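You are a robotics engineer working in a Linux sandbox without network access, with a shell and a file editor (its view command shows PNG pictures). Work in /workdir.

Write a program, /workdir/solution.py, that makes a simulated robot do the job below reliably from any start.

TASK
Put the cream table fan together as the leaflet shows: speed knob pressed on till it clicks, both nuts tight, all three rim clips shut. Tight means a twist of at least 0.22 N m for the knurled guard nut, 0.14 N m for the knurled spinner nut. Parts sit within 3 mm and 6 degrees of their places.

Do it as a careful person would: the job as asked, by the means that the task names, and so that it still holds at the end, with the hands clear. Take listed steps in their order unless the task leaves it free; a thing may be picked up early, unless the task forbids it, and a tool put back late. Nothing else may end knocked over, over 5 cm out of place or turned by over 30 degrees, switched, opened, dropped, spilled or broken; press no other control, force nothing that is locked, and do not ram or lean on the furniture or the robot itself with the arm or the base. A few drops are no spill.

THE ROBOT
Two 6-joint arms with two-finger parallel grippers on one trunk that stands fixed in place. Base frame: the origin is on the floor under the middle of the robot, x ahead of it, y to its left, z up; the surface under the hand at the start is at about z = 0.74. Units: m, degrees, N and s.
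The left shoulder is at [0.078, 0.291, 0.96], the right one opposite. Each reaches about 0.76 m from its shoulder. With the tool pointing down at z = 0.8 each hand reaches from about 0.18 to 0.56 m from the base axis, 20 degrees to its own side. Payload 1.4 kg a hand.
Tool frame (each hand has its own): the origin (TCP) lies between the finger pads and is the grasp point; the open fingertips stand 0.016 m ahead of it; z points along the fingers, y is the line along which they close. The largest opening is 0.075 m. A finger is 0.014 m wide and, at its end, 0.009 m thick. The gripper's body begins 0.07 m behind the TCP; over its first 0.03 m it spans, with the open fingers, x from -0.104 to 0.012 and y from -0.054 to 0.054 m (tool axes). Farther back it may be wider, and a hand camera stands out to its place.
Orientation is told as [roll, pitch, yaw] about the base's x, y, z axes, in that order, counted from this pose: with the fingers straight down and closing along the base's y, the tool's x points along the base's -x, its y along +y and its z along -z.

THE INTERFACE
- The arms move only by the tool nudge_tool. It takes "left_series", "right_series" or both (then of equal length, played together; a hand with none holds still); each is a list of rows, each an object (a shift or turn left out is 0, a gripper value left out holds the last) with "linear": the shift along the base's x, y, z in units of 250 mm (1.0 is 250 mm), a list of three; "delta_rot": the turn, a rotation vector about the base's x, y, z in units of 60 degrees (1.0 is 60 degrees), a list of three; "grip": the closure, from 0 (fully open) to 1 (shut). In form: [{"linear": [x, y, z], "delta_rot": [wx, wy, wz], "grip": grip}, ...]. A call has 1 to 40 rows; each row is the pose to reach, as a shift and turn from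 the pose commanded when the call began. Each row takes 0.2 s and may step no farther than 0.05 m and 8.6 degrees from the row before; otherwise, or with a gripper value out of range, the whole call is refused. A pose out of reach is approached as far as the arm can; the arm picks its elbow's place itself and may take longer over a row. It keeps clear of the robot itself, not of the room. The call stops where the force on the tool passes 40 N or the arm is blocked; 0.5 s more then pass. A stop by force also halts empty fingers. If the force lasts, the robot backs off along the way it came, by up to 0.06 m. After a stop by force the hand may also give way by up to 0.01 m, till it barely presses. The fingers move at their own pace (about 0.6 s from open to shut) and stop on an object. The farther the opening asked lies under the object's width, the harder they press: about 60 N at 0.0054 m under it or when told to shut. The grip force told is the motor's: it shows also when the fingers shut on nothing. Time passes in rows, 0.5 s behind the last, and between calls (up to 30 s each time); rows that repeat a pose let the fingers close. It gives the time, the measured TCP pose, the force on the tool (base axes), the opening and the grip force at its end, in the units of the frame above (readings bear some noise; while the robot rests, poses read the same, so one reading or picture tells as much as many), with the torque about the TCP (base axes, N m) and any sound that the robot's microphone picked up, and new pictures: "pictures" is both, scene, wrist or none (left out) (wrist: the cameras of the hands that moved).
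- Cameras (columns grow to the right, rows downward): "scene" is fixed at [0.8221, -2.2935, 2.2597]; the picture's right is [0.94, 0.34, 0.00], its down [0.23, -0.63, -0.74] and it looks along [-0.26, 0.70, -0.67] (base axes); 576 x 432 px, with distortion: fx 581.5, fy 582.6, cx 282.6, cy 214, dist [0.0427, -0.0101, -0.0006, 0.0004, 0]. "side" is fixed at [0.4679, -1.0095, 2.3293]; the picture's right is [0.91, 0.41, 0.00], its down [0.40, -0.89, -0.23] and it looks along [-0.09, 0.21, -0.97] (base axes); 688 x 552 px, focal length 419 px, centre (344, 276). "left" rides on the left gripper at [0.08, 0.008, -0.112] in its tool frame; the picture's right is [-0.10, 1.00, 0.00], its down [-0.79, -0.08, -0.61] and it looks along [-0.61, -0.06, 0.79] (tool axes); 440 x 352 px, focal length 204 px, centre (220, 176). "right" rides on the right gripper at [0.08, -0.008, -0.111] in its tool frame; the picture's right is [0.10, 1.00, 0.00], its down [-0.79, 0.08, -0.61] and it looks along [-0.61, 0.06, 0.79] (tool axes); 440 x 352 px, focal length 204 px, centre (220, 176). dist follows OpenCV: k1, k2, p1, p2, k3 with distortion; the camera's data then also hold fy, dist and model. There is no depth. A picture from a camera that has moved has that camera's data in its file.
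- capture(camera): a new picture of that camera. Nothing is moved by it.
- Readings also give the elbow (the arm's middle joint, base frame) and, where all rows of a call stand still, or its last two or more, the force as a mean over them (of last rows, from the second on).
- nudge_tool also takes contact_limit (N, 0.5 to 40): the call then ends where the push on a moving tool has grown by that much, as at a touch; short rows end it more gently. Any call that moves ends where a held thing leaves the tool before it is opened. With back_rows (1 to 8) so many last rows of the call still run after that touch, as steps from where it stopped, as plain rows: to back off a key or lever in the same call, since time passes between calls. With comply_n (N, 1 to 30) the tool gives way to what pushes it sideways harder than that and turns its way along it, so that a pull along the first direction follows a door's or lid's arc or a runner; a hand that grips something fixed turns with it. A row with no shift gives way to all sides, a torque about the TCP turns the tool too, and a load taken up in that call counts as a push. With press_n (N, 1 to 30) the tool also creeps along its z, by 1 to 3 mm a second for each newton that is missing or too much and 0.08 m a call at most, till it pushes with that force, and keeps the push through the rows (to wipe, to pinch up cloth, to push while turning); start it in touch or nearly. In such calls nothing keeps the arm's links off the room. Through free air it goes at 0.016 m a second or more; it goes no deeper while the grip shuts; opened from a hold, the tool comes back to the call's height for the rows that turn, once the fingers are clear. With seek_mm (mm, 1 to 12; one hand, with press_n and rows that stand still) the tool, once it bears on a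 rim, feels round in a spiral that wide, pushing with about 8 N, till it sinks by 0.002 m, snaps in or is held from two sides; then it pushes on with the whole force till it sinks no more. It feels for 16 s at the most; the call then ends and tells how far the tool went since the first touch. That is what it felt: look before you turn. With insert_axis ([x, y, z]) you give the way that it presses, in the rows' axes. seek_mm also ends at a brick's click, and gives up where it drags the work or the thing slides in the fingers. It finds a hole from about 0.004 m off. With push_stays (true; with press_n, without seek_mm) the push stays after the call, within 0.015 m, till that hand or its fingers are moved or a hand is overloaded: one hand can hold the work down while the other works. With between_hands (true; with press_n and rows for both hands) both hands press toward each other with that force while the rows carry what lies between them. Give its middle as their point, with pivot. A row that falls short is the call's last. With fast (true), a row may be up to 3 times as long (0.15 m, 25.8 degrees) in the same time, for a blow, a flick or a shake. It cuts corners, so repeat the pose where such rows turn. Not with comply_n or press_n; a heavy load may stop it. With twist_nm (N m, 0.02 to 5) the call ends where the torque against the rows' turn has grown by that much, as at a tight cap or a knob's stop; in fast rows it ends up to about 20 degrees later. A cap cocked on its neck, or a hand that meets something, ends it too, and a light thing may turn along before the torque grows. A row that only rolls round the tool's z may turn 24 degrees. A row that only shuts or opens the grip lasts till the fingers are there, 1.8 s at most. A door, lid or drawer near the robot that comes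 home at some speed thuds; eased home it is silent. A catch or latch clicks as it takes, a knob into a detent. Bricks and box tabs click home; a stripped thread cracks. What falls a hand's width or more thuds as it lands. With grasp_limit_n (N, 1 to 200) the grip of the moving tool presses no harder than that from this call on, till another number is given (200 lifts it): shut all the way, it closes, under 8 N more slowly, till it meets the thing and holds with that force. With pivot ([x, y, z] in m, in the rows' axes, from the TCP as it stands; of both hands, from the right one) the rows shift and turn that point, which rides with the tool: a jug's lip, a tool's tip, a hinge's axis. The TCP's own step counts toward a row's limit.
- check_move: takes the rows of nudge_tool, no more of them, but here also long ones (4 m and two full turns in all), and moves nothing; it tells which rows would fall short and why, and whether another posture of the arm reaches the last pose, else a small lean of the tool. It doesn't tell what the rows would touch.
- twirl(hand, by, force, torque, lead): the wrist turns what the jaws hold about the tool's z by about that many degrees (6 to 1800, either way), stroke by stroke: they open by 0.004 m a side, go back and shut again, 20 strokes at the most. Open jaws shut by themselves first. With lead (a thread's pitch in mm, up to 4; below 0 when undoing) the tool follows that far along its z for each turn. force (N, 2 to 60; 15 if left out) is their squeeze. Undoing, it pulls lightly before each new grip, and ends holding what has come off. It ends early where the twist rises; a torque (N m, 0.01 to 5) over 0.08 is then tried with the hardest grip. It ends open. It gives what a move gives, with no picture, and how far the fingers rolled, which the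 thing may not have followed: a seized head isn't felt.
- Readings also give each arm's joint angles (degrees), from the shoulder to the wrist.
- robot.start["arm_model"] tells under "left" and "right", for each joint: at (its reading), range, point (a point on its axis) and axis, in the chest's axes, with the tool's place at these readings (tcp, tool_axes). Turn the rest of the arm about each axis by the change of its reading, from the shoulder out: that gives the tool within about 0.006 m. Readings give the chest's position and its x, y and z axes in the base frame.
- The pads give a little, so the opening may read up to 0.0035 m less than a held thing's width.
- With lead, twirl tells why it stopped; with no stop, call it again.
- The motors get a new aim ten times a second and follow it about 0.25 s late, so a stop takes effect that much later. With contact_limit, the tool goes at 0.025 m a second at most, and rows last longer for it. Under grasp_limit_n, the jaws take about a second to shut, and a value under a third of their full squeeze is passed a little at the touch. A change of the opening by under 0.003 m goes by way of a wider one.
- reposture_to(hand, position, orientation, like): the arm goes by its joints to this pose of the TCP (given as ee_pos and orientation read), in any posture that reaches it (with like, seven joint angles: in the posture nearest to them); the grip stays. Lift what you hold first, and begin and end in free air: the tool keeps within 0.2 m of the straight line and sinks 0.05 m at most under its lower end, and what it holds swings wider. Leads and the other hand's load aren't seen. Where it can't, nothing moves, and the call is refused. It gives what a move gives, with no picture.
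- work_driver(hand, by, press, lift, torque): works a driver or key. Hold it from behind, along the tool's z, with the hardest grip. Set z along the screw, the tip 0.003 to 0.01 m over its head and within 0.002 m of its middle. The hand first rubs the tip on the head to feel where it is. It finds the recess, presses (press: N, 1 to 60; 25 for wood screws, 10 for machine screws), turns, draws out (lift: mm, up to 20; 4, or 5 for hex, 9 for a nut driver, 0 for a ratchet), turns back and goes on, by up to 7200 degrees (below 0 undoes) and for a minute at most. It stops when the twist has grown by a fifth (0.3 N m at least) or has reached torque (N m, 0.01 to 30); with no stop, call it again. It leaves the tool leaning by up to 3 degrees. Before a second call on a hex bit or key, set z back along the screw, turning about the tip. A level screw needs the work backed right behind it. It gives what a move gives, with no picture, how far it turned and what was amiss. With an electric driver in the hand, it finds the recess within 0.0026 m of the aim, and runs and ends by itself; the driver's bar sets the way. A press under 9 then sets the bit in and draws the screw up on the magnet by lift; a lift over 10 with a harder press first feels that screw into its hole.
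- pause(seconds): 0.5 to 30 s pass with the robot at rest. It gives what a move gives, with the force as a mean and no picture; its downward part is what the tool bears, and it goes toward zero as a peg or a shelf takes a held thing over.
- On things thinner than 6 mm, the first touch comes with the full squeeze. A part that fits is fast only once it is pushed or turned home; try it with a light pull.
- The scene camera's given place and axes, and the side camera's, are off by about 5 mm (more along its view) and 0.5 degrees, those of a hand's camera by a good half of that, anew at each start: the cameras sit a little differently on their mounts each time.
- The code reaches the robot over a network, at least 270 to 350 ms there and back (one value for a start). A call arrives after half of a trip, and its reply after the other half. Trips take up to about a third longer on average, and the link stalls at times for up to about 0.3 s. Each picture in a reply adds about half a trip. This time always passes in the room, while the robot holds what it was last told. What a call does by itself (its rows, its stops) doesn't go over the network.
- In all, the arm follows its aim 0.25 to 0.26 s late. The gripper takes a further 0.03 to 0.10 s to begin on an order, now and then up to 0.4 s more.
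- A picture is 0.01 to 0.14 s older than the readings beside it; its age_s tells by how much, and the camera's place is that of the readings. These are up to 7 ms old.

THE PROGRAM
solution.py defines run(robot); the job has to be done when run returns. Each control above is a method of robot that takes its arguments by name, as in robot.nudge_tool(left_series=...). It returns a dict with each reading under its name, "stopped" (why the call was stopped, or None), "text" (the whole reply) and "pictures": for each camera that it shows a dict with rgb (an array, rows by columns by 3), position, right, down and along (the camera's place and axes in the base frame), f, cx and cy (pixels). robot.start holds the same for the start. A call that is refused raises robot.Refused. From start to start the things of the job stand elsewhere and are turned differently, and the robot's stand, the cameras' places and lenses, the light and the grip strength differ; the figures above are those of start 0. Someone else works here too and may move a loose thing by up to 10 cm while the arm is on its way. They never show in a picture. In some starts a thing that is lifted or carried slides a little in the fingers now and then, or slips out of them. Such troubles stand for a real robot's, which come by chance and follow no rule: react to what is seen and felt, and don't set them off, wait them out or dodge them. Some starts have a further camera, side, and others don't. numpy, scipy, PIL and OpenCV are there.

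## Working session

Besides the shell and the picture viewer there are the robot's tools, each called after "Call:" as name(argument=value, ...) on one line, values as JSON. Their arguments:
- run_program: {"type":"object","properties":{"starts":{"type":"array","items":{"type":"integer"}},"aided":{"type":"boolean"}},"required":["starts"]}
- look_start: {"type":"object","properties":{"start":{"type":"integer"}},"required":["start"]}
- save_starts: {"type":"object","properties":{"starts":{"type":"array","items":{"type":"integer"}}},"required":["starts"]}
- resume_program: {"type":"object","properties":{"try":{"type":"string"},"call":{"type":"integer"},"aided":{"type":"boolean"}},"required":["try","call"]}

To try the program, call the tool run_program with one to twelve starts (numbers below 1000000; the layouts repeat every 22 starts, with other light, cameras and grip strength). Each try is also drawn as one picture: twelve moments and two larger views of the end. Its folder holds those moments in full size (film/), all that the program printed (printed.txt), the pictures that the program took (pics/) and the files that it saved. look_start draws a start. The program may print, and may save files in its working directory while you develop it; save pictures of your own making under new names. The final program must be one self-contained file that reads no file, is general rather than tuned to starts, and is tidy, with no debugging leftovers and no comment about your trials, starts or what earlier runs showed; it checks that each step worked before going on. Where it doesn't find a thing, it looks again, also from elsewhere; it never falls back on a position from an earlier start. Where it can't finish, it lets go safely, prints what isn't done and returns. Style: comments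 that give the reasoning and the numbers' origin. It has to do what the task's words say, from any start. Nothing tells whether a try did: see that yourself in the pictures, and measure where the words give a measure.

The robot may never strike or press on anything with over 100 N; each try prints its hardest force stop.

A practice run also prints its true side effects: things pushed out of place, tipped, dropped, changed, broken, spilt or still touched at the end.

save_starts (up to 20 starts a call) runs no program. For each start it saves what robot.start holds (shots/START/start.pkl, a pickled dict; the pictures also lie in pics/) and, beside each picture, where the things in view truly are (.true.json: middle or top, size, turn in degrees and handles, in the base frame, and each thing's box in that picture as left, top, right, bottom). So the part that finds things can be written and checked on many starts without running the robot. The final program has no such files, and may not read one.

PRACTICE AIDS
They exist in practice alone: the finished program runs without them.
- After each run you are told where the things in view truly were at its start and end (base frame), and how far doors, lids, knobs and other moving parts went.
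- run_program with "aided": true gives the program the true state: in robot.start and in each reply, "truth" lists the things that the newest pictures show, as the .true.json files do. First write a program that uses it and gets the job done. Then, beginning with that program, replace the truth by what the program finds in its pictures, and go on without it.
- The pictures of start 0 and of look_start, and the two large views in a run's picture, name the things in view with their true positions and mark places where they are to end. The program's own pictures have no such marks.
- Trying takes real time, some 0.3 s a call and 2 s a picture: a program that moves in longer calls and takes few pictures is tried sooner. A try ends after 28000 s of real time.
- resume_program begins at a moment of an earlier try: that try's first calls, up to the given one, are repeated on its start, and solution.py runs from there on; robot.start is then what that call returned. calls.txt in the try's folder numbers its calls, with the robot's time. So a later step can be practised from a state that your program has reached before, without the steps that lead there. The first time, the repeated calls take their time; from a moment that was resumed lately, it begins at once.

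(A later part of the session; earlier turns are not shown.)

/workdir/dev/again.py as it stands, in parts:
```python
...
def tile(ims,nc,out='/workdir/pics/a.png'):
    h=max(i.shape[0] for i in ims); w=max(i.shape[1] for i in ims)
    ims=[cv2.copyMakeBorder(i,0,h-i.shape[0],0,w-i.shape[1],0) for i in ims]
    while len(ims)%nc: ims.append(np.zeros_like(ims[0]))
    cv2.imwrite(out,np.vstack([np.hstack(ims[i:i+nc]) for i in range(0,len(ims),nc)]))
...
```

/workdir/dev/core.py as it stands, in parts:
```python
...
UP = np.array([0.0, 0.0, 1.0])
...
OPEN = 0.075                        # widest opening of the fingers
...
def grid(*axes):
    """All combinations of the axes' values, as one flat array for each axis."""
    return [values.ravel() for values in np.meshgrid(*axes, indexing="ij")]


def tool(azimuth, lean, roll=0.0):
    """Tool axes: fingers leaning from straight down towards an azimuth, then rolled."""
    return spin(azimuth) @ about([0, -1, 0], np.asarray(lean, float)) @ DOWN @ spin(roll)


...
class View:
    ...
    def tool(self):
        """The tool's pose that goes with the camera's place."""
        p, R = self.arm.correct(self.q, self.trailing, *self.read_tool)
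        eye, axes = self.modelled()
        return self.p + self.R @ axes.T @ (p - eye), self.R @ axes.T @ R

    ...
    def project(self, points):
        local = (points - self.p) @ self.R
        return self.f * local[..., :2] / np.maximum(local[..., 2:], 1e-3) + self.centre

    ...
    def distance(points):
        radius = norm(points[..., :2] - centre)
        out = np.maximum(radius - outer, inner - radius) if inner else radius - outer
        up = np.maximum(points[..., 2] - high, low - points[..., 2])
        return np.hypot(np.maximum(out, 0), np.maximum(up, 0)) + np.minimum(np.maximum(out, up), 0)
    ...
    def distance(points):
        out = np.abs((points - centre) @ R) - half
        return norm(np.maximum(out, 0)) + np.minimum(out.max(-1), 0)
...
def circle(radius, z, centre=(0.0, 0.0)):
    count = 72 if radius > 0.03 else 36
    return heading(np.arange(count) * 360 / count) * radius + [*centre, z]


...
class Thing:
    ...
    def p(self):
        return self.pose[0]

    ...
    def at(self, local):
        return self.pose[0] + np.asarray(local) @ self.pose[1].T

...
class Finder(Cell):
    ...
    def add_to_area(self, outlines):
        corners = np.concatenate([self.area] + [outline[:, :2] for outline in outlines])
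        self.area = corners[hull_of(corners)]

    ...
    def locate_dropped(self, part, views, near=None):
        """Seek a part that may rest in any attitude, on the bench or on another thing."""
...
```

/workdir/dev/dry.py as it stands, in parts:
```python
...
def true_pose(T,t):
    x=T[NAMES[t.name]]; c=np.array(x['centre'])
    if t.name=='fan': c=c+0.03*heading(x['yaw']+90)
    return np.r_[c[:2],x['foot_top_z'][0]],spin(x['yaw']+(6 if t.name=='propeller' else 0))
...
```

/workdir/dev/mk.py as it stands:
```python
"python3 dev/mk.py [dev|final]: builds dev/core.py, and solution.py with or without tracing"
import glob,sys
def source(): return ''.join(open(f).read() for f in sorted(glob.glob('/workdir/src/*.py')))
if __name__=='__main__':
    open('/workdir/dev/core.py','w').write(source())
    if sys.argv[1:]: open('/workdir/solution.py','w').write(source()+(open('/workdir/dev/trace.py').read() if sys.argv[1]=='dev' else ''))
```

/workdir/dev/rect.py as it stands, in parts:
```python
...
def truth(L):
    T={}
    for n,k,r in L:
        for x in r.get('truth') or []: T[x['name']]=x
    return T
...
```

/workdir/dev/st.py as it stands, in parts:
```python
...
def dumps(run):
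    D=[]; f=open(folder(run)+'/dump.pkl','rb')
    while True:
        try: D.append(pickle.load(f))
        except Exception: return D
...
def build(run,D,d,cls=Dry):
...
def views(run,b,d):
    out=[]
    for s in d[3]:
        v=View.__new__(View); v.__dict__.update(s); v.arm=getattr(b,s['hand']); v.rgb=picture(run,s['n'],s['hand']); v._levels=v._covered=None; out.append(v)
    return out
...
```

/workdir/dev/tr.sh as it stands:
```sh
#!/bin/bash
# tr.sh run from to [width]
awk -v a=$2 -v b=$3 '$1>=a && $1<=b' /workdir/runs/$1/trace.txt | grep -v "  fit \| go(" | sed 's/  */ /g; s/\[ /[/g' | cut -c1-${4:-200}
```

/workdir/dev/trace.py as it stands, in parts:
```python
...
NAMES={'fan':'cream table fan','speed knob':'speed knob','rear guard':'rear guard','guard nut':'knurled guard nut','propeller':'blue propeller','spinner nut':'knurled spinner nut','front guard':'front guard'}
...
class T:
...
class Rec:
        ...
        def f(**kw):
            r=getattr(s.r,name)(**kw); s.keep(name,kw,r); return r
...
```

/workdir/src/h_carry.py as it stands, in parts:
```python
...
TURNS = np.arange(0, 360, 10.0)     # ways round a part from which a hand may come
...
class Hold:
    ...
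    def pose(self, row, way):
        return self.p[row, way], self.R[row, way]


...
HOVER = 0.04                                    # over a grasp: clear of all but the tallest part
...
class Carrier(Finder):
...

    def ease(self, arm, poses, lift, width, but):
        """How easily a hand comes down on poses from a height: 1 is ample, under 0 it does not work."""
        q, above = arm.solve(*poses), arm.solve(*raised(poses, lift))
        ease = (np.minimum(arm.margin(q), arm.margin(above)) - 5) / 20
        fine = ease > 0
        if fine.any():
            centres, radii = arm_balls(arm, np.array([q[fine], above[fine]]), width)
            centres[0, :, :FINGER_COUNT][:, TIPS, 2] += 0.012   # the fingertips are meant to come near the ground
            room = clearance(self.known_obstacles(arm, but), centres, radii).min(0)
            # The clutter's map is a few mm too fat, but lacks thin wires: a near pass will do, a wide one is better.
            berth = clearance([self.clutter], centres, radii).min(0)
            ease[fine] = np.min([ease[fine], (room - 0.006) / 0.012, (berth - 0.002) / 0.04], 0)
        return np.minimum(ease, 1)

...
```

```bash
cd /workdir; export OMP_NUM_THREADS=1 OPENBLAS_NUM_THREADS=1; cat dev/dry2.py | head -60; sed -n 1,200p dev/trace.py | cut -c1-220; dev/tr.sh 041_start200 722 746 170
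```

```text
"dry2.py RUN[:seed] ...: kinematic dry run from a run's real stock; a seed moves one part by up to 10 cm"
import sys; sys.path.insert(0,'/workdir/dev')
from st import *
def stock(run):
    D=dumps(run); n=next(int(l.split()[0]) for l in open(folder(run)+'/trace.txt') if 'fit_knob()' in l)
    b=build(run,D,next(d for d in D if d[0]>n))
    for a in b.arms: put(a,(np.array([0.28,0.38*a.side,1.04]),tool(15*a.side,22))); a.width=OPEN
    return b
def move(b,seed,t=None):
    r=np.random.default_rng(seed); t=t or b.things[1+r.integers(6)]
    for _ in range(200):
        p=t.p+r.uniform(0.04,0.1)*heading(r.uniform(0,360))
        if b.space(t,p[None])[0]>0.0: break
    else: return
    b.out+=' [%s %s]'%(t.name,((p-t.p)*1000).round()[:2]); t.pose=(p,t.pose[1]); b.add_to_area([circle(0.012,0,p[:2])])
if __name__=="__main__":
  core.fit=lambda *a,**k:Fit(None,0)
  for a in sys.argv[1:]:
    b=stock(a.split(':')[0]); t0=time.time()
    if ':' in a: move(b,int(a.split(':')[1]))
    try:
        for step in (b.fit_knob,b.fit_rear_guard,b.fit_guard_nut,b.fit_propeller,b.fit_spinner,b.fit_front_guard,b.shut_clips,b.clear_hands): step()
    except Trouble as e: b.out+=' !!! '+str(e)
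    print(a,b.out,'| %d calls %d pics %ds'%(b.calls,b.pics,time.time()-t0),flush=True)


# ======== development tracing (not part of the final program)
import pickle as _pickle, time as _time, traceback as _tb
NAMES={'fan':'cream table fan','speed knob':'speed knob','rear guard':'rear guard','guard nut':'knurled guard nut','propeller':'blue propeller','spinner nut':'knurled spinner nut','front guard':'front guard'}
np.set_printoptions(linewidth=220,suppress=True,precision=3)
def mm(v): return (np.asarray(v,float)*1000).round(1)
class T:
    out=None; depth=0; n=0; clock=0; truth={}; fresh=set(); frame=None; b=None; hook=None
def say(*a):
    print('%4d %5.0f '%(T.n,T.clock)+'  '*T.depth+' '.join(str(x) for x in a),file=T.out,flush=True)
def extra(r):
    return ' | '.join(l for l in r['text'].split('\n') if l.strip() and not l.startswith(('left_','right_','chest','clock','left joints','right joints','truth')))[:300]
class Rec:
    def __init__(s,robot,file):
        s.r=robot; s.Refused=robot.Refused; s.start=robot.start; s.f=file; T.n=-1; s.keep('start',{},s.start)
    def keep(s,name,kw,r):
        T.n+=1; T.clock=r.get('clock',T.clock)
        if s.f:
            d=dict(r); d['pictures']={c:{k:v for k,v in p.items() if k!='rgb'} for c,p in (r.get('pictures') or {}).items()}
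            _pickle.dump((name,kw,d),s.f); s.f.flush()
        t=r.get('truth') or []
        if isinstance(t,dict): t=t.get('things',[])
        T.fresh=(T.fresh if name=='capture' else set())|({x['name'] for x in t} if r.get('pictures') else set())
        for x in t: T.truth[x['name']]=x
        if name=='nudge_tool':
            e=extra(r); h='left' if 'left_series' in kw else 'right'
            if e or r['stopped']: say('!!',h,r['stopped'],'|',e,'F',r[h+'_wrist_force'],'T',r[h+'_torque'])
        if T.hook: T.hook()
    def __getattr__(s,name):
        def f(**kw):
            r=getattr(s.r,name)(**kw); s.keep(name,kw,r); return r
        return f
def raw_truth(t):
    x=T.truth.get(NAMES[t.name])
    if not x: return None
    c=np.array(x['centre'])
    if t.name=='fan': c=c+0.03*heading(x['yaw']+90)
    return np.r_[c[:2],x['foot_top_z'][0]],x['yaw']+(6 if t.name=='propeller' else 0),x['tilt']
def true_of(t):
    r=raw_truth(t)
    if r is None or T.frame is None: return None
    a,s=T.frame; return spin(a)@r[0]+s,r[1]+a,r[2]
def vs(t):
    if t.pose is None: return 'None'
    s='%s y%.1f t%.1f'%(mm(t.p),t.yaw,t.tilt); r=true_of(t)
    if r and NAMES[t.name] in T.fresh:
        s+=' err%s'%mm(t.p-r[0])+(' y%.1f'%wrap(t.yaw-r[1],t.period) if t.period else '')+' tt%s'%r[2]
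        f=T.b.fan
        if t is not f and NAMES['fan'] in T.truth and norm((t.p-f.p)[:2])<0.12 and (t.holder or t.on_fan):
            a,c=raw_truth(t),raw_truth(f); s+=' | on fan %s true %s y%.0f'%(mm(relative(f.pose,t.pose)[0]),mm(spin(-c[1])@(a[0]-c[0])),a[1]-c[1])
    return s
def brief(x):
    if isinstance(x,(Thing,Arm)): return x.name
    if isinstance(x,Plan): return 'Plan(%.2f %s row%d way%d turn%d)'%(x.mark,x.arm and x.arm.name,x.row,x.way,x.turned)
    if isinstance(x,Drag): return 'Drag(%.2f %s %s %s)'%(x.mark,x.arm.name,mm(x.spot[:2]),mm(x.hubs[-1]-x.hubs[0]))
    if isinstance(x,(float,np.floating)): return '%.4g'%x
    if isinstance(x,np.ndarray): return str(x) if x.size<4 else '.'
    if isinstance(x,View): return 'v'
    if isinstance(x,dict): return 'stopped' if x.get('stopped') else '{}'
    if isinstance(x,(tuple,list)): return '('+','.join(map(brief,x[:7]))+')'
    if callable(x): return 'f'
    return str(x)
def traced(name,enter=False,more=None):
    if not hasattr(Fitter,name): return
    f=getattr(Fitter,name)
    def g(s,*a,**k):
        head=name+'('+','.join(map(brief,a))+')'; t0=_time.process_time()
        if enter: say(head); T.depth+=1
        try: r=f(s,*a,**k)
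        except Trouble as e:
            T.depth-=enter; say('XX',name,e); raise
        T.depth-=enter; dt=_time.process_time()-t0
        if not enter or r is not None or more: say('=' if enter else head,'->',brief(r),more(s,r,*a) if more else '','cpu%.0f'%dt if dt>3 else '')
        return r
    g.__name__=name; setattr(Fitter,name,g)
for n in 'fit_knob fit_rear_guard fit_guard_nut fit_propeller fit_spinner fit_front_guard shut_clips clear_hands look_ahead fetch pick relay set_down drag find_again bring align lower feel_in lift_off put_on start_nut cl
for n in 'plan_drag watch settle seated is_shut measure_nut stroke_ease pusher'.split(): traced(n)
for n in 'confirm locate locate_dropped'.split(): traced(n,more=lambda s,r,t,*a:vs(t))
traced('refit',more=lambda s,r,t,*a:vs(t))
traced('track_fan',more=lambda s,r,*a:vs(s.fan))
traced('track_load',more=lambda s,r,arm,*a:vs(s.held(arm)))
traced('grip',more=lambda s,r,arm,*a:'w%s F%s'%(mm(arm.width),r[arm.name+'_grasp_force']))
traced('swing',more=lambda s,r,arm,*a:'T%s az%.0f'%(r[arm.name+'_torque'],bearing(arm.pose()[1][:,1])-90))
traced('track_clips',more=lambda s,r,*a:vs(s.front))
traced('lean_on',more=lambda s,r,arm,*a:'p%s F%s'%(mm(arm.pose()[0]),r[arm.name+'_wrist_force']))
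traced('go',more=lambda s,r,arm,pose:'off%s lag%s'%(mm(arm.pose()[0]-pose[0]),mm(arm.aim[0]-arm.read[0])))
def _stock(s,r):
    if T.truth:
        ts=[t for t in s.things if raw_truth(t)]; A=np.array([raw_truth(t)[0] for t in ts]); B=np.array([t.p for t in ts]); a,b=A-A.mean(0),B-B.mean(0)
        ang=np.degrees(np.arctan2(np.cross(a,b)[:,2].sum(),(a*b)[:,:2].sum())); T.frame=ang,B.mean(0)-spin(ang)@A.mean(0); T.fresh=set(NAMES.values())
        say('frame',ang.round(2),mm(T.frame[1]))
    for t in s.things: say(t.name,vs(t))
    return ''
traced('take_stock',True,_stock)
_fit=fit
_rd=relief_distance
def relief_distance(top):
    np.save('clutter.npy',top.astype('u1')); return _rd(top)
def dump(*x):
    if T.dump: _pickle.dump((T.n,)+x,T.dump); T.dump.flush()
def _state():
    b=T.b; ch=lambda c:(c.home,c.limits,c.points,c.axes,c.tcp,c.frame)
    return dict(things={t.name:(t.pose,t.holder and t.holder.name,t.in_hand,t.on_fan,t.strayed) for t in b.things},arms=[(ch(a.levelled),a.errors,a.q,a.trailing,a.read,a.width) for a in b.arms],
                truth=dict(T.truth),fresh=set(T.fresh),frame=T.frame,area=b.area)
def _views(views): return [{**{k:x for k,x in v.__dict__.items() if k in('q','trailing','width','read_tool','f','centre','read','p','R','n')},'hand':v.arm.name,'others':[o.astype('f4') for o in v.others]} for v in views]
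_look=Fitter.look
def _l(s,arm):
    v=_look(s,arm); v.n=T.n; return v
Fitter.look=_l
def _quiet(name):
    f=getattr(Fitter,name)
    def g(s,thing,views,*a,**k):
        dump('locate',thing.name,_views(views),a,k,_state(),None); T.quiet=name
        try: return f(s,thing,views,*a,**k)
        finally: T.quiet=False
    setattr(Fitter,name,g)
_quiet('locate'); _quiet('locate_dropped')
T.dump=None; T.quiet=False
def fit(shape,views,guess,doubt,reaches,covers=(),axes=np.eye(3),pivot=None):
    r=_fit(shape,views,guess,doubt,reaches,covers,axes,pivot); name=next((t.name for t in T.b.things if t.shape is shape),'head')
    if not T.quiet: dump('fit',name,_views(views),(guess,doubt,reaches,[c.astype('f4') for c in covers],axes),(r.pose,r.support),_state())
    if T.quiet=='locate_dropped' and r.support<0.55: return r
    say('  fit',name,len(views),'s%.2f'%r.support,mm(r.pose[0]-guess[0]),np.degrees(rotvec(r.pose[1]@guess[1].T)).round(1),*(['at',mm(r.pose[0]),r.pose[1][:,2].round(2)] if T.quiet=='locate_dropped' else []))
    return r
def tell_truth(s,things):
    if not T.truth: return
    s.robot.capture(camera='scene')
    for t in things:
        x=T.truth.get(NAMES[t.name]); f=raw_truth(s.fan)
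        if x: say('TRUTH',t.name,'fresh' if x['name'] in T.fresh else 'old',x['centre'],'z',x['foot_top_z'],'yaw',x['yaw'],'tilt',x['tilt'],'from fan',mm(spin(-f[1])@(np.array(x['centre'])-f[0])))
_clear=Fitter.clear_hands
def _cl(s):
    tell_truth(s,[t for t in s.things if t.strayed or t.holder]); return _clear(s)
_cl.__name__='clear_hands'; Fitter.clear_hands=_cl
class Enough(BaseException): pass
_again=Fitter.find_again
def _ag(s,thing):
    try:
        _again(s,thing); say('FOUND',thing.name,mm(thing.at(thing.height/2*UP)),'tilt %.0f'%thing.tilt,'from fan',mm(relative(s.fan.pose,(thing.at(thing.height/2*UP),np.eye(3)))[0])); tell_truth(s,[thing])
    except Trouble:
        T.lost+=1
        if T.truth and T.lost>=LOST:
            tell_truth(s,[thing]); raise Enough
        raise
T.lost=0; LOST=2
Fitter.find_again=_ag
_init=Fitter.__init__
def _i(s,robot): T.b=s; _init(s,robot)
Fitter.__init__=_i
def stop_after(name):
    f=getattr(Fitter,name)
    def g(s,*a):
        try: f(s,*a)
        finally: raise Enough
    g.__name__=name; setattr(Fitter,name,g)
_run=run
def run(robot):
    T.out=open('trace.txt','w'); T.dump=open('dump.pkl','wb'); t0=_time.time()
    try: _run(Rec(robot,open('log.pkl','wb')))
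    except Enough: print('ended early: lost')
    finally: print('calls',T.n,'clock',T.clock,'real %.0f cpu %.0f'%(_time.time()-t0,_time.process_time()))
 722 1950 TRUTH front guard fresh [0.425, 0.164, 0.768] z [0.74, 0.796] yaw -36.0 tilt 0 from fan [-163.6 155.1 28. ]
 722 1950 fit_front_guard()
 722 1950 put_on(front guard,[0. 0. 0.181],120,0.0445,0.006)
 722 1950 fetch(front guard,{},120)
 722 1950 pick(front guard,Plan(2.11 right row6 way32 turn120))
 723 1966 grip(right,0.0734,30) -> {} w73.1 F0.0 
 727 1974 refit(front guard,(v),(0.004,0.004,0.001,0,0,3),(8,6,4,3,2,1.5)) -> True [417.4 171.2 740.3] y85.6 t0.0 err[1.9 -0. 0.3] y0.0 tt0 
 727 1974 track_clips((v),10) -> None [417.4 171.2 740.3] y87.6 t0.0 err[1.9 -0. 0.3] y2.0 tt0 
 727 1974 confirm(front guard,(v)) -> None [417.4 171.2 740.3] y87.6 t0.0 err[1.9 -0. 0.3] y2.0 tt0 
 730 1978 refit(front guard,(v),(0.002,0.002,0.001,0,0,3),(8,6,4,3,2,1.5)) -> True [418.1 171. 740.1] y88.0 t0.0 err[2.6 -0.3 0.1] y2.5 tt0 
 730 1978 track_clips((v),10) -> None [418.1 171. 740.1] y85.5 t0.0 err[2.6 -0.3 0.1] y-0.1 tt0 
 730 1978 confirm(front guard,(v),0.002) -> None [418.1 171. 740.1] y85.5 t0.0 err[2.6 -0.3 0.1] y-0.1 tt0 
 731 1982 settle(right,[0.415 0.168 0.802],.) -> 0.001037 
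 732 1984 grip(right,0) -> {} w47.8 F55.8 
 736 1988 track_load(right,(v)) -> None [411.7 165.4 767.1] y85.8 t1.7 err[2. 0.3 4.1] y0.2 tt2 
 736 1988 = -> Plan(2.11 right row6 way32 turn120) 
 736 1988 bring(right,([0. 0. 0.181],.),0.0445,0.01)
 739 1998 watch(left,[0.444 -0.054 0.932],f) -> True 
 741 1998 track_fan((v,v)) -> None [444.4 -53.4 740.5] y-40.2 t0.0 err[1.1 -1. 0.5] y-0.7 tt0 
 741 1998 track_load(right,(v,v)) -> None [433.7 -55.3 954.1] y79.6 t3.2 err[0.1 -2. 6.1] y-2.9 tt4 | on fan [-6.9 -8.4 213.6] true [-6.9 -6.8 208. ] y2 
 742 2004 settle(right,[0.443 -0.057 1.035],.) -> 0.002321 
 743 2006 !! right stopped in row 5 (right hand): the held thing left the tool; the commanded pose is now the measured one | stopped in row 5 (right hand): the held thing
 743 2006 XX bring the front guard has slipped out of the fingers
 743 2006 XX put_on the front guard has slipped out of the fingers
 743 2006 XX fit_front_guard the front guard has slipped out of the fingers
 744 2006 TRUTH front guard fresh [0.447, -0.06, 0.949] z [0.921, 0.977] yaw -40.0 tilt 0 from fan [0. 0.5 209. ]
 744 2006 clear_hands()
```

```bash
cd /workdir; export OMP_NUM_THREADS=1 OPENBLAS_NUM_THREADS=1; cat dev/dry.py | cut -c1-200; grep -n "^def tool" -A12 src/a_base.py; grep -n "^def grid" -A5 src/a_base.py; cat dev/all22.txt; dev/tr.sh 041_start202 110 133 170
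```

```text
"the whole job without physics or pictures: tests the planning on the true layouts"
import os,sys,json,glob,pickle,time; sys.path.insert(0,'/workdir/dev')
from core import *
import core
np.set_printoptions(linewidth=200,suppress=True,precision=3)
NAMES={'fan':'cream table fan','speed knob':'speed knob','rear guard':'rear guard','guard nut':'knurled guard nut','propeller':'blue propeller','spinner nut':'knurled spinner nut','front guard':'front
def true_pose(T,t):
    x=T[NAMES[t.name]]; c=np.array(x['centre'])
    if t.name=='fan': c=c+0.03*heading(x['yaw']+90)
    return np.r_[c[:2],x['foot_top_z'][0]],spin(x['yaw']+(6 if t.name=='propeller' else 0))
def put(a,pose):
    q=a.solve(*pose); a.q=q-a.bias(q,0); a.aim=a.read=a.told.forward(a.q)[:2]
class Fake:
    Refused=ZeroDivisionError
    def __init__(s,k): s.start=pickle.load(open(f'/workdir/shots/{k}/start.pkl','rb'))
class Dry(Fitter):
    out=''; rows=0; calls=0; pics=0; near=None; turned=0; shut=()
    def play(s,arm,p,R,width=None,**o):
        s.rows+=len(p); s.calls+=1; stop=None
        P=np.r_[[arm.aim[0]],p]; Q=np.r_[[arm.aim[1]],R]
        assert norm(np.diff(P,axis=0)).max()<0.05 and np.degrees(norm(rotvec(Q[1:]@inverse(Q[:-1])))).max()<8.6
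        arm.aim=arm.read=(p[-1],R[-1]); arm.q=arm.told.solve(*arm.read)
        if width is not None:
            arm.width=width
            if width==0 and o['grasp_limit_n']!=30:
                t=min(s.things[1:],key=lambda t:t.distance(arm.pose()[0][None])[0]); arm.width=s.holds[t].width
        if 'twist_nm' in o:
            s.turned+=1
            if s.turned%4==0 or o['twist_nm']>0.2: stop='torque'
        for t in s.things:
            if t.holder: t.pose=compose(t.holder.pose(),t.in_hand)
        return {'stopped':stop,'heard':'snap','text':''}
    def look(s,arm): s.pics+=1; return None
    def confirm(s,*a): pass
    def track_fan(s,*a): pass
    def track_load(s,*a): pass
    def refit(s,t,*a):
        t.strayed=False; return True
    def locate(s,t,*a,**k): t.strayed=False; t.pose=(t.p,spin(t.yaw+s.random.uniform(-10,10))); return True
    def lift_off(s,*a): return False
    def measure_nut(s,arm,nut,place): s.place(nut,(s.fan.at(place),np.eye(3))); return 0
    def seated(s,part,seat,views,proud=0): s.place(part,(s.fan.at(seat),spin(part.yaw))); return True
    def is_shut(s,c,v): return c in s.shut
    def push_clip(s,c,l):
        m,arm,R=max((s.pusher(a,c) for a in s.arms),key=lambda w:w[0]); s.out+=' c%s%.1f'%(arm.name[0],m); super().push_clip(c,l); s.shut=(*s.shut,c)
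    def pick(s,part,plan):
        s.out+=' %s:%s%.1f/%d'%(part.name[:3],plan.arm.name[0],plan.mark,s.holds[part].cost[plan.row,0]/.003+.5); super().pick(part,plan)
    def drag(s,d):
        v=d.hubs[-1]-d.hubs[0]; a=np.radians(bearing(v)-s.propeller.yaw-bearing(d.spot))
        s.out+=' DRAG:%s%s%d@%d,dn%d,m%.1f'%(d.arm.name[0],'o'*int(norm(d.spot)>.06),norm(v)*1000,bearing(v),11*np.cos(a)-15*np.sin(a),d.mark); super().drag(d)
    def follow(s,*a,push=0,**k): return super().follow(*a,**k)
    def lean_on(s,arm,push=0):
        if push>9: s.sounds+='snap'; s.out+=' press:%s%d'%(arm.name[0],np.degrees(np.arccos(-arm.pose()[1][2,2])))
        return super().lean_on(arm,push)
    def track_clips(s,*a): pass
    def set_down(s,*a): s.out+='>'; super().set_down(*a)
    def stroke_ease(s,*a):
        r=super().stroke_ease(*a); s.out+=' s%d'%r[0]; return r
    def watch(s,*a,**k):
        r=super().watch(*a,**k); s.out+='' if r else '-w'; return r
core.fit=lambda *a,**k:Fit(None,0)
def layout(k,shift=(-0.008,0,0)):
    T={}
    for f in glob.glob(f'/workdir/shots/{k}/pics/*.true.json')+glob.glob(f'/workdir/shots/{k+22}/pics/*.true.json'):
        for x in json.load(open(f))['things']: T.setdefault(x['name'],x)
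    b=Dry(Fake(k))
    for t in b.things: p,R=true_pose(T,t); t.pose=(p+shift,R)
    for a in b.arms: put(a,(np.array([0.26,0.38*a.side,1.03]),tool(15*a.side,8)))
    f=f'/workdir/dev/state/cl_{k%22}.pkl'
    if os.path.exists(f):
        P,(corner,field,voxel)=pickle.load(open(f,'rb'))
        for t in b.things: t.pose=(np.r_[P[t.name][0][:2],TABLE],P[t.name][1])
        b.clutter=lambda points: ndimage.map_coordinates(field, np.moveaxis((points - corner) / voxel, -1, 0), order=1, mode="nearest")
    else:
        x=T['leaflet']; u,v=np.meshgrid(np.linspace(-.2,.2,30),np.linspace(-.18,.18,30)); y=x['yaw']
        tree=cKDTree(np.array(x['centre'])+shift+u.reshape(-1,1)*heading(y)+v.reshape(-1,1)*(heading(y+90)+UP)*0.707)
        b.clutter=lambda p:np.minimum(tree.query(p,distance_upper_bound=0.1)[0],0.1)-0.012
    b.add_to_area([circle(t.radius,0,t.p[:2]) for t in b.things]+[b.fan.at(circle(0.03,0,STEM[:2]))])
    return b
if __name__=='__main__':
  for k in map(int,sys.argv[1:]):
    b=layout(k); t0=time.time()
    try:
        for step in (b.fit_knob,b.fit_rear_guard,b.fit_guard_nut,b.fit_propeller,b.fit_spinner,b.fit_front_guard,b.shut_clips,b.clear_hands): step()
    except Trouble as e: b.out+=' !!! '+str(e)
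    print(k,b.out,'| %d calls %d pics %ds'%(b.calls,b.pics,time.time()-t0),flush=True)
95:def tool(azimuth, lean, roll=0.0):
96-    """Tool axes: fingers leaning from straight down towards an azimuth, then rolled."""
97-    return spin(azimuth) @ about([0, -1, 0], np.asarray(lean, float)) @ DOWN @ spin(roll)
98-
99-
100-# ---------------------------------------------------------------- arms
101-
102-class Chain:
103-    """Geometry of a six-joint arm, given at the joint angles `home`."""
104-
105-    def __init__(self, home, limits, points, axes, tcp, frame):
106-        self.home, self.limits, self.points, self.axes, self.tcp, self.frame = home, limits, points, axes, tcp, frame
107-
90:def grid(*axes):
91-    """All combinations of the axes' values, as one flat array for each axis."""
92-    return [values.ravel() for values in np.meshgrid(*axes, indexing="ij")]
93-
94-
95-def tool(azimuth, lean, roll=0.0):
034_start22 034_start1 034_start134 034_start135 038_start158 034_start137 034_start138 034_start139 034_start140 034_start31 038_start164
038_start165 034_start144 038_start167 038_start168 038_start169 038_start170 038_start171 038_start128 038_start173 038_start174 038_start131
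 110 259 locate_dropped(speed knob,(v,v,v,v)) -> True [304.2 -14.6 753.4] y44.9 t90.0 
 110 259 FOUND speed knob [297.9 -8.2 753.4] tilt 90 from fan [-148.3 -87.8 13.4]
 111 259 TRUTH speed knob fresh [0.311, -0.004, 0.753] z [0.739, 0.768] yaw 45.0 tilt 89 from fan [-147.8 -87. 13. ]
 111 259 turn_up(speed knob)
 112 268 grip(right,0.0506,30) -> {} w50.8 F0.0 
 123 282 refit(speed knob,(v),(0.004,0.004,0.001,0,0,3),(8,6,4,3,2,1.5)) -> True [303.6 -15. 753.2] y44.3 t90.0 err[5.7 -7.6 14.2] tt89 
 123 282 confirm(speed knob,(v)) -> None [303.6 -15. 753.2] y44.3 t90.0 err[5.7 -7.6 14.2] tt89 
 125 284 refit(speed knob,(v),(0.002,0.002,0.001,0,0,3),(8,6,4,3,2,1.5)) -> True [303.7 -14.9 753. ] y44.6 t90.0 err[5.8 -7.5 14. ] tt89 
 125 284 confirm(speed knob,(v),0.002) -> None [303.7 -14.9 753. ] y44.6 t90.0 err[5.8 -7.5 14. ] tt89 
 131 304 settle(right,[0.297 -0.008 0.766],.) -> 0.01042 
 131 304 XX turn_up the fingers do not get round the speed knob
 132 304 TRUTH speed knob fresh [0.311, -0.004, 0.753] z [0.739, 0.768] yaw 45.0 tilt 89 from fan [-147.8 -87. 13. ]
 132 304 clear_hands()
```

```bash
cd /workdir; export OMP_NUM_THREADS=1 OPENBLAS_NUM_THREADS=1; cat dev/ov.py | head -30; python3 dev/ov.py 3 2 110 "041_start202:123:speed knob" "041_start202:125:speed knob" 2>&1 | tail -3; ls runs/041_start202/film
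```

```text
"ov.py ncol scale radius run:call:name ...: the pictures of a fit with the guess (red) and the result (green)"
import sys; sys.path.insert(0,'/workdir/dev')
from st import *
ims=[]; sc=float(sys.argv[2]); r=int(sys.argv[3])
for a in sys.argv[4:]:
    run,n,name=a.split(':'); D=dumps(run); d=at(D,int(n),name,'fit'); b=build(run,D,d,Fitter); V=views(run,b,d)
    guess,doubt,reaches,covers,axes=d[4]; shape=next((t.shape for t in b.things if t.name==name),b.head); print(a,d[0],'support %.2f'%d[5][1])
    for v in V:
        c=v.project(guess[0]).round().astype(int); x0,y0=c-r
        im=cv2.warpAffine(np.ascontiguousarray(v.rgb[...,::-1]),np.array([[sc,0,-x0*sc],[0,sc,-y0*sc]],float),(int(2*r*sc),int(2*r*sc)),flags=cv2.INTER_CUBIC)
        for pose,col in ((guess,(0,0,255)),(d[5][0],(0,255,0))):
            loc,nn,k=shape.contour(v,pose,list(covers)+v.others)
            for u in v.project(pose[0]+loc@pose[1].T)[::2]: cv2.circle(im,tuple(((u-[x0,y0])*sc).round().astype(int)),1,col,-1)
        ims.append(im)
tile(ims,int(sys.argv[1]))
041_start202:123:speed knob 123 support 0.90
041_start202:125:speed knob 125 support 0.89
00_0s.png
01_27s.png
02_58s.png
03_87s.png
04_115s.png
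05_179s.png
06_221s.png
07_276s.png
08_341s.png
09_426s.png
10_487s.png
11_497s.png
```

View /workdir/pics/a.png

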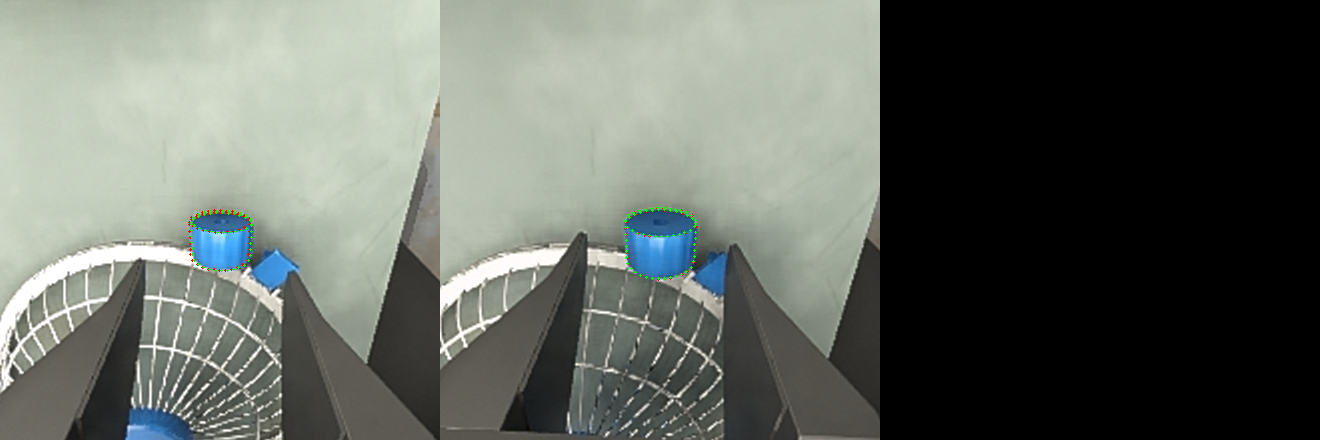

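```bash
cd /workdir; export OMP_NUM_THREADS=1 OPENBLAS_NUM_THREADS=1; python3 - <<'E'
import sys; sys.path.insert(0,'dev'); from ed import *
sub('h_carry.py','''    def ease(self, arm, poses, lift, width, but):
        """How easily a hand comes down on poses from a height: 1 is ample, under 0 it does not work."""''','''    def ease(self, arm, poses, lift, width, but, spare=0.006):
        """How easily a hand comes down on poses from a height: 1 is ample, under 0 it has not the room to spare."""''')
sub('h_carry.py','TIPS, 2] += 0.012   #','TIPS, 2] += 2 * spare   #')
sub('h_carry.py','(room - 0.006) / 0.012','(room - spare) / 0.012')
E
python3 dev/mk.py; cat > /tmp/t4.py <<'E'
import sys; sys.path.insert(0,'/workdir/dev')
from dry2 import *
def options(b,t,extra,spare,rolls=(0,)):
    R=tool(*grid(TURNS,np.arange(-40,56,5.),rolls)); ax=t.pose[1][:,2]@R; p=t.at(t.height/2*UP)+0.001*UP-0.012*R[...,2]; out=[]
    for sel,w in ((np.abs(ax[:,1])<0.1,2*t.radius),(np.abs(ax[:,1])>0.985,t.height)):
        out.append(max([b.ease(a,(p[sel],R[sel]),HOVER,min(OPEN,w+extra),[t],spare).max() if sel.any() else -9 for a in b.arms]))
    return np.round(out,2)
if __name__=='__main__':
  for s,n in ((190,111),(192,125),(193,122),(195,119),(199,120),(202,110),(197,207)):
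    run='041_start%d'%s; D=dumps(run); d=[x for x in D if x[1]=='locate' and x[0]<=n][-1]; b=build(run,D,d,Fitter); V=views(run,b,d); t=b.knob
    b.locate_dropped(t,V,near=t.p); b.add_to_area([circle(0.012,0,t.p[:2])])
    c=t.at(t.height/2*UP)[None]
    print(s,'tilt %.0f'%t.tilt,{o.name[:5]:round(float(o.distance(c)[0]),3) for o in b.things if o is not t and o.distance(c)[0]<0.05},'clutter %.3f'%b.clutter(c)[0],
      [options(b,t,*o) for o in ((0.024,0.006),(0.012,0.006),(0.012,0.001),(0.008,0.0005),(0.012,0.001,(-40,-20,0,20,40)))],flush=True)
E
python3 /tmp/t4.py
```

```text
190 tilt 0 {'fan': 0.038} clutter 0.186 [array([-0.02, -9.  ]), array([-0.02, -9.  ]), array([ 0.26, -9.  ]), array([ 0.29, -9.  ]), array([ 0.26, -9.  ])]
192 tilt 90 {} clutter 0.012 [array([-0.03, -0.05]), array([-0.03, -0.05]), array([-0.03, -0.05]), array([-0.03, -0.05]), array([-0.03, -0.05])]
193 tilt 0 {'fan': 0.041, 'rear ': 0.025} clutter 0.301 [array([-0.01, -9.  ]), array([-0.01, -9.  ]), array([ 0.1, -9. ]), array([ 0.09, -9.  ]), array([ 0.1, -9. ])]
195 tilt 90 {'fan': 0.029, 'front': 0.044} clutter 0.323 [array([-0.05,  0.82]), array([-0.05,  0.84]), array([-0.03,  0.66]), array([0.15, 0.62]), array([0.2 , 0.66])]
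199 tilt 90 {'fan': 0.012} clutter 0.345 [array([-0.08, -0.03]), array([-0.08, -0.03]), array([-0.08, -0.03]), array([-0.08, -0.03]), array([-0.03, -0.01])]
202 tilt 90 {'front': 0.013} clutter 0.330 [array([ 0.07, -0.08]), array([ 0.11, -0.08]), array([-0.  , -0.08]), array([ 0.  , -0.07]), array([-0.  , -0.08])]
197 tilt 180 {'front': 0.035, 'spinn': 0.037} clutter 0.131 [array([ 0.81, -9.  ]), array([ 0.9, -9. ]), array([ 0.69, -9.  ]), array([ 0.65, -9.  ]), array([ 0.69, -9.  ])]
```

```bash
cd /workdir; export OMP_NUM_THREADS=1 OPENBLAS_NUM_THREADS=1; dev/tr.sh 041_start194 675 712 170; grep "  fit" runs/041_start194/trace.txt | awk '$1>=676' | cut -c1-170 | head -20; cat > /tmp/t5.py <<'E'
import sys; sys.path.insert(0,'/workdir/dev')
from st import *
run=sys.argv[1]; D=dumps(run); ims=[]; r=int(sys.argv[3]) if sys.argv[3:] else 50; sc=320/r/2
for n in map(int,sys.argv[2].split(',')):
    d=[x for x in D if x[1]=='locate' and x[0]<=n][-1]; b=build(run,D,d,Fitter); V=views(run,b,d); t=next(t for t in b.things if t.name==d[2])
    x=b.truth[NAMES[t.name]]; f=true_pose(b.truth,b.fan); c=b.fan.at(f[1].T@(np.array(x['centre'])-f[0])); print(d[0],t.name,c,x['tilt'],len(V))
    for v in V[:4]:
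        x0,y0=v.project(c).round().astype(int)-r
        ims.append(cv2.warpAffine(np.ascontiguousarray(v.rgb[...,::-1]),np.array([[sc,0,-x0*sc],[0,sc,-y0*sc]],float),(320,320),flags=cv2.INTER_CUBIC))
tile(ims,4)
E
python3 /tmp/t5.py 041_start194 693,708
```

```text
 675 1594 DROPPED at [535.9 -135. 977.2] None
 676 1595 XX go the spinner nut has slipped out of the fingers
 676 1595 XX bring the spinner nut has slipped out of the fingers
 676 1595 XX start_nut the spinner nut has slipped out of the fingers
 676 1595 XX fit_spinner the spinner nut has slipped out of the fingers
 677 1595 TRUTH spinner nut fresh [0.516, -0.087, 0.906] z [0.888, 0.925] yaw 48.0 tilt 152 from fan [-51.6 32.4 166. ]
 677 1595 clear_hands()
 679 1600 find_again(spinner nut)
 680 1605 watch(left,[0.534 -0.135 0.932],f,(0.25,0.31),(spinner nut)) -> True 
 683 1611 watch(left,[0.534 -0.135 0.932],f,(0.25,0.31),(spinner nut)) -> True 
 687 1621 watch(right,[0.534 -0.135 0.932],f,(0.25,0.31),(spinner nut)) -> True 
 690 1627 watch(right,[0.534 -0.135 0.932],f,(0.25,0.31),(spinner nut)) -> True 
 693 1632 locate_dropped(spinner nut,(v,v,v,v)) -> True [539.3 -194.7 902.8] y177.4 t86.5 cpu7
 695 1646 watch(left,[0.539 -0.195 0.903],f,(0.25,0.31),(spinner nut)) -> True 
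 698 1650 watch(left,[0.539 -0.195 0.903],f,(0.25,0.31),(spinner nut)) -> True 
 702 1661 watch(right,[0.539 -0.195 0.903],f,(0.25,0.31),(spinner nut)) -> True 
 705 1668 watch(right,[0.539 -0.195 0.903],f,(0.25,0.31),(spinner nut)) -> True 
 708 1672 locate_dropped(spinner nut,(v,v,v,v)) -> True [584.6 -136.9 879.3] y2.1 t90.9 cpu6
 708 1672 FOUND spinner nut [584.9 -146.4 879.2] tilt 91 from fan [42.1 23.7 138.2]
 709 1672 TRUTH spinner nut fresh [0.516, -0.087, 0.906] z [0.888, 0.925] yaw 48.0 tilt 152 from fan [-51.6 32.4 166. ]
 709 1672 turn_up(spinner nut)
 709 1672 XX turn_up no hand can turn the spinner nut upright
 710 1672 clear_hands()
 710 1672 turn_up(spinner nut)
 710 1672 XX turn_up no hand can turn the spinner nut upright
 711 1672 clear_hands()
 711 1672 turn_up(spinner nut)
 711 1672 XX turn_up no hand can turn the spinner nut upright
 712 1672 clear_hands()
 712 1672 turn_up(spinner nut)
 712 1672 XX turn_up no hand can turn the spinner nut upright
 693  1632     fit spinner nut 4 s0.55 [ 0.5 -1.4  1.3] [ 0.  11.2  1.6] at [512.3 -76.7 906.8] [ 0.86 -0.48 -0.17]
 693  1632     fit spinner nut 4 s0.58 [-1.3  1.9  1.8] [ 1.2 -0.  12.5] at [523.5 -86.3 907.3] [-0.68  0.74  0.02]
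 693  1632     fit spinner nut 4 s0.55 [-3.6 -1.5  2. ] [-8.6 -1.4  0.1] at [ 496.4 -141.5  917. ] [ 0.03 -0.15 -0.99]
 693  1632     fit spinner nut 4 s0.62 [ 1.8 -0.4 -1.2] [-13.6  -0.1  -8.2] at [ 501.8 -130.9  904.3] [-0.14 -0.96  0.23]
 693  1632     fit spinner nut 4 s0.56 [ 4.5 -2.3 -2.6] [-0.3  0.   4.8] at [ 499.8 -150.5  902.9] [ 0.43  0.9  -0.  ]
 693  1632     fit spinner nut 4 s0.59 [-6.2 -2.4  7.3] [-17.4   0.1  -5.3] at [ 498.5 -150.6  912.8] [-0.42  0.87 -0.27]
 693  1632     fit spinner nut 4 s0.57 [-1.4 -3.7  3.7] [ -0.2 -25.9 -13.2] at [ 506.8 -148.4  909.2] [-0.65  0.68 -0.35]
 693  1632     fit spinner nut 4 s0.60 [-0.4  1.3 -1.3] [-0.3  0.1  6.6] at [ 504.4 -130.5  904.2] [-0.4  -0.92  0.  ]
 693  1632     fit spinner nut 4 s0.58 [11.6 -4.3  4. ] [0.2 7.5 8.2] at [554.8 -92.  789.5] [-0.78 -0.62  0.11]
 693  1632     fit spinner nut 4 s0.63 [ 2.  -1.1  0. ] [-0.  0.  0.] at [ 539.5 -253.6  738.4] [0. 0. 1.]
 693  1632     fit spinner nut 4 s0.61 [-5.1  4.6 -0.1] [-0.  -0.  15.9] at [ 532.4 -238.4  755.5] [ 0.27 -0.96  0.  ]
 693  1632     fit spinner nut 4 s0.59 [-4.2 -0.  -0. ] [-0.   0.  21.9] at [ 525.1 -247.8  755.5] [ 0.99 -0.14 -0.  ]
 693  1632     fit spinner nut 4 s0.59 [ 0.3  0.9 -0.1] [-0.  -0.  27.5] at [ 529.5 -256.4  755.5] [ 0.54  0.84 -0.  ]
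 693  1632     fit spinner nut 4 s0.60 [-0.5  3.6 -0.1] [ 0.   0.  12.5] at [ 532.3 -257.1  754.8] [0.3  0.95 0.  ]
 693  1632     fit spinner nut 4 s0.56 [-1.9  6.1 -0.1] [-0.   0.   3.1] at [ 535.6 -255.9  755.5] [-0.05  1.   -0.  ]
 693  1632     fit spinner nut 4 s0.60 [-3.8  4.6 -0. ] [ 0.   0.  -2.4] at [ 543.2 -247.9  754.8] [-1.    0.04  0.  ]
 693  1632     fit spinner nut 4 s0.58 [-4.7 -7.7 -0. ] [ 0.  -0.  -4.1] at [ 541.  -255.4  755.6] [-0.9  -0.44 -0.  ]
 693  1632     fit spinner nut 4 s0.55 [-3.3  2.9 -0.1] [0.  0.  7.2] at [ 539.  -241.4  755.7] [-0.39 -0.92 -0.  ]
 693  1632     fit spinner nut 4 s0.73 [-1.5 -1.2 -2.7] [-0.4  0.  -6. ] at [ 551.  -179.2  902.8] [-0.11 -0.99  0.01]
 693  1632     fit spinner nut 4 s0.64 [ 1.  -2.  -1.9] [  0.1   1.8 -10.6] at [ 545.3 -184.7  903.6] [ 0.76 -0.65 -0.03]
693 spinner nut [ 0.519 -0.079  0.907] 152 4
708 spinner nut [ 0.519 -0.079  0.907] 152 4
```

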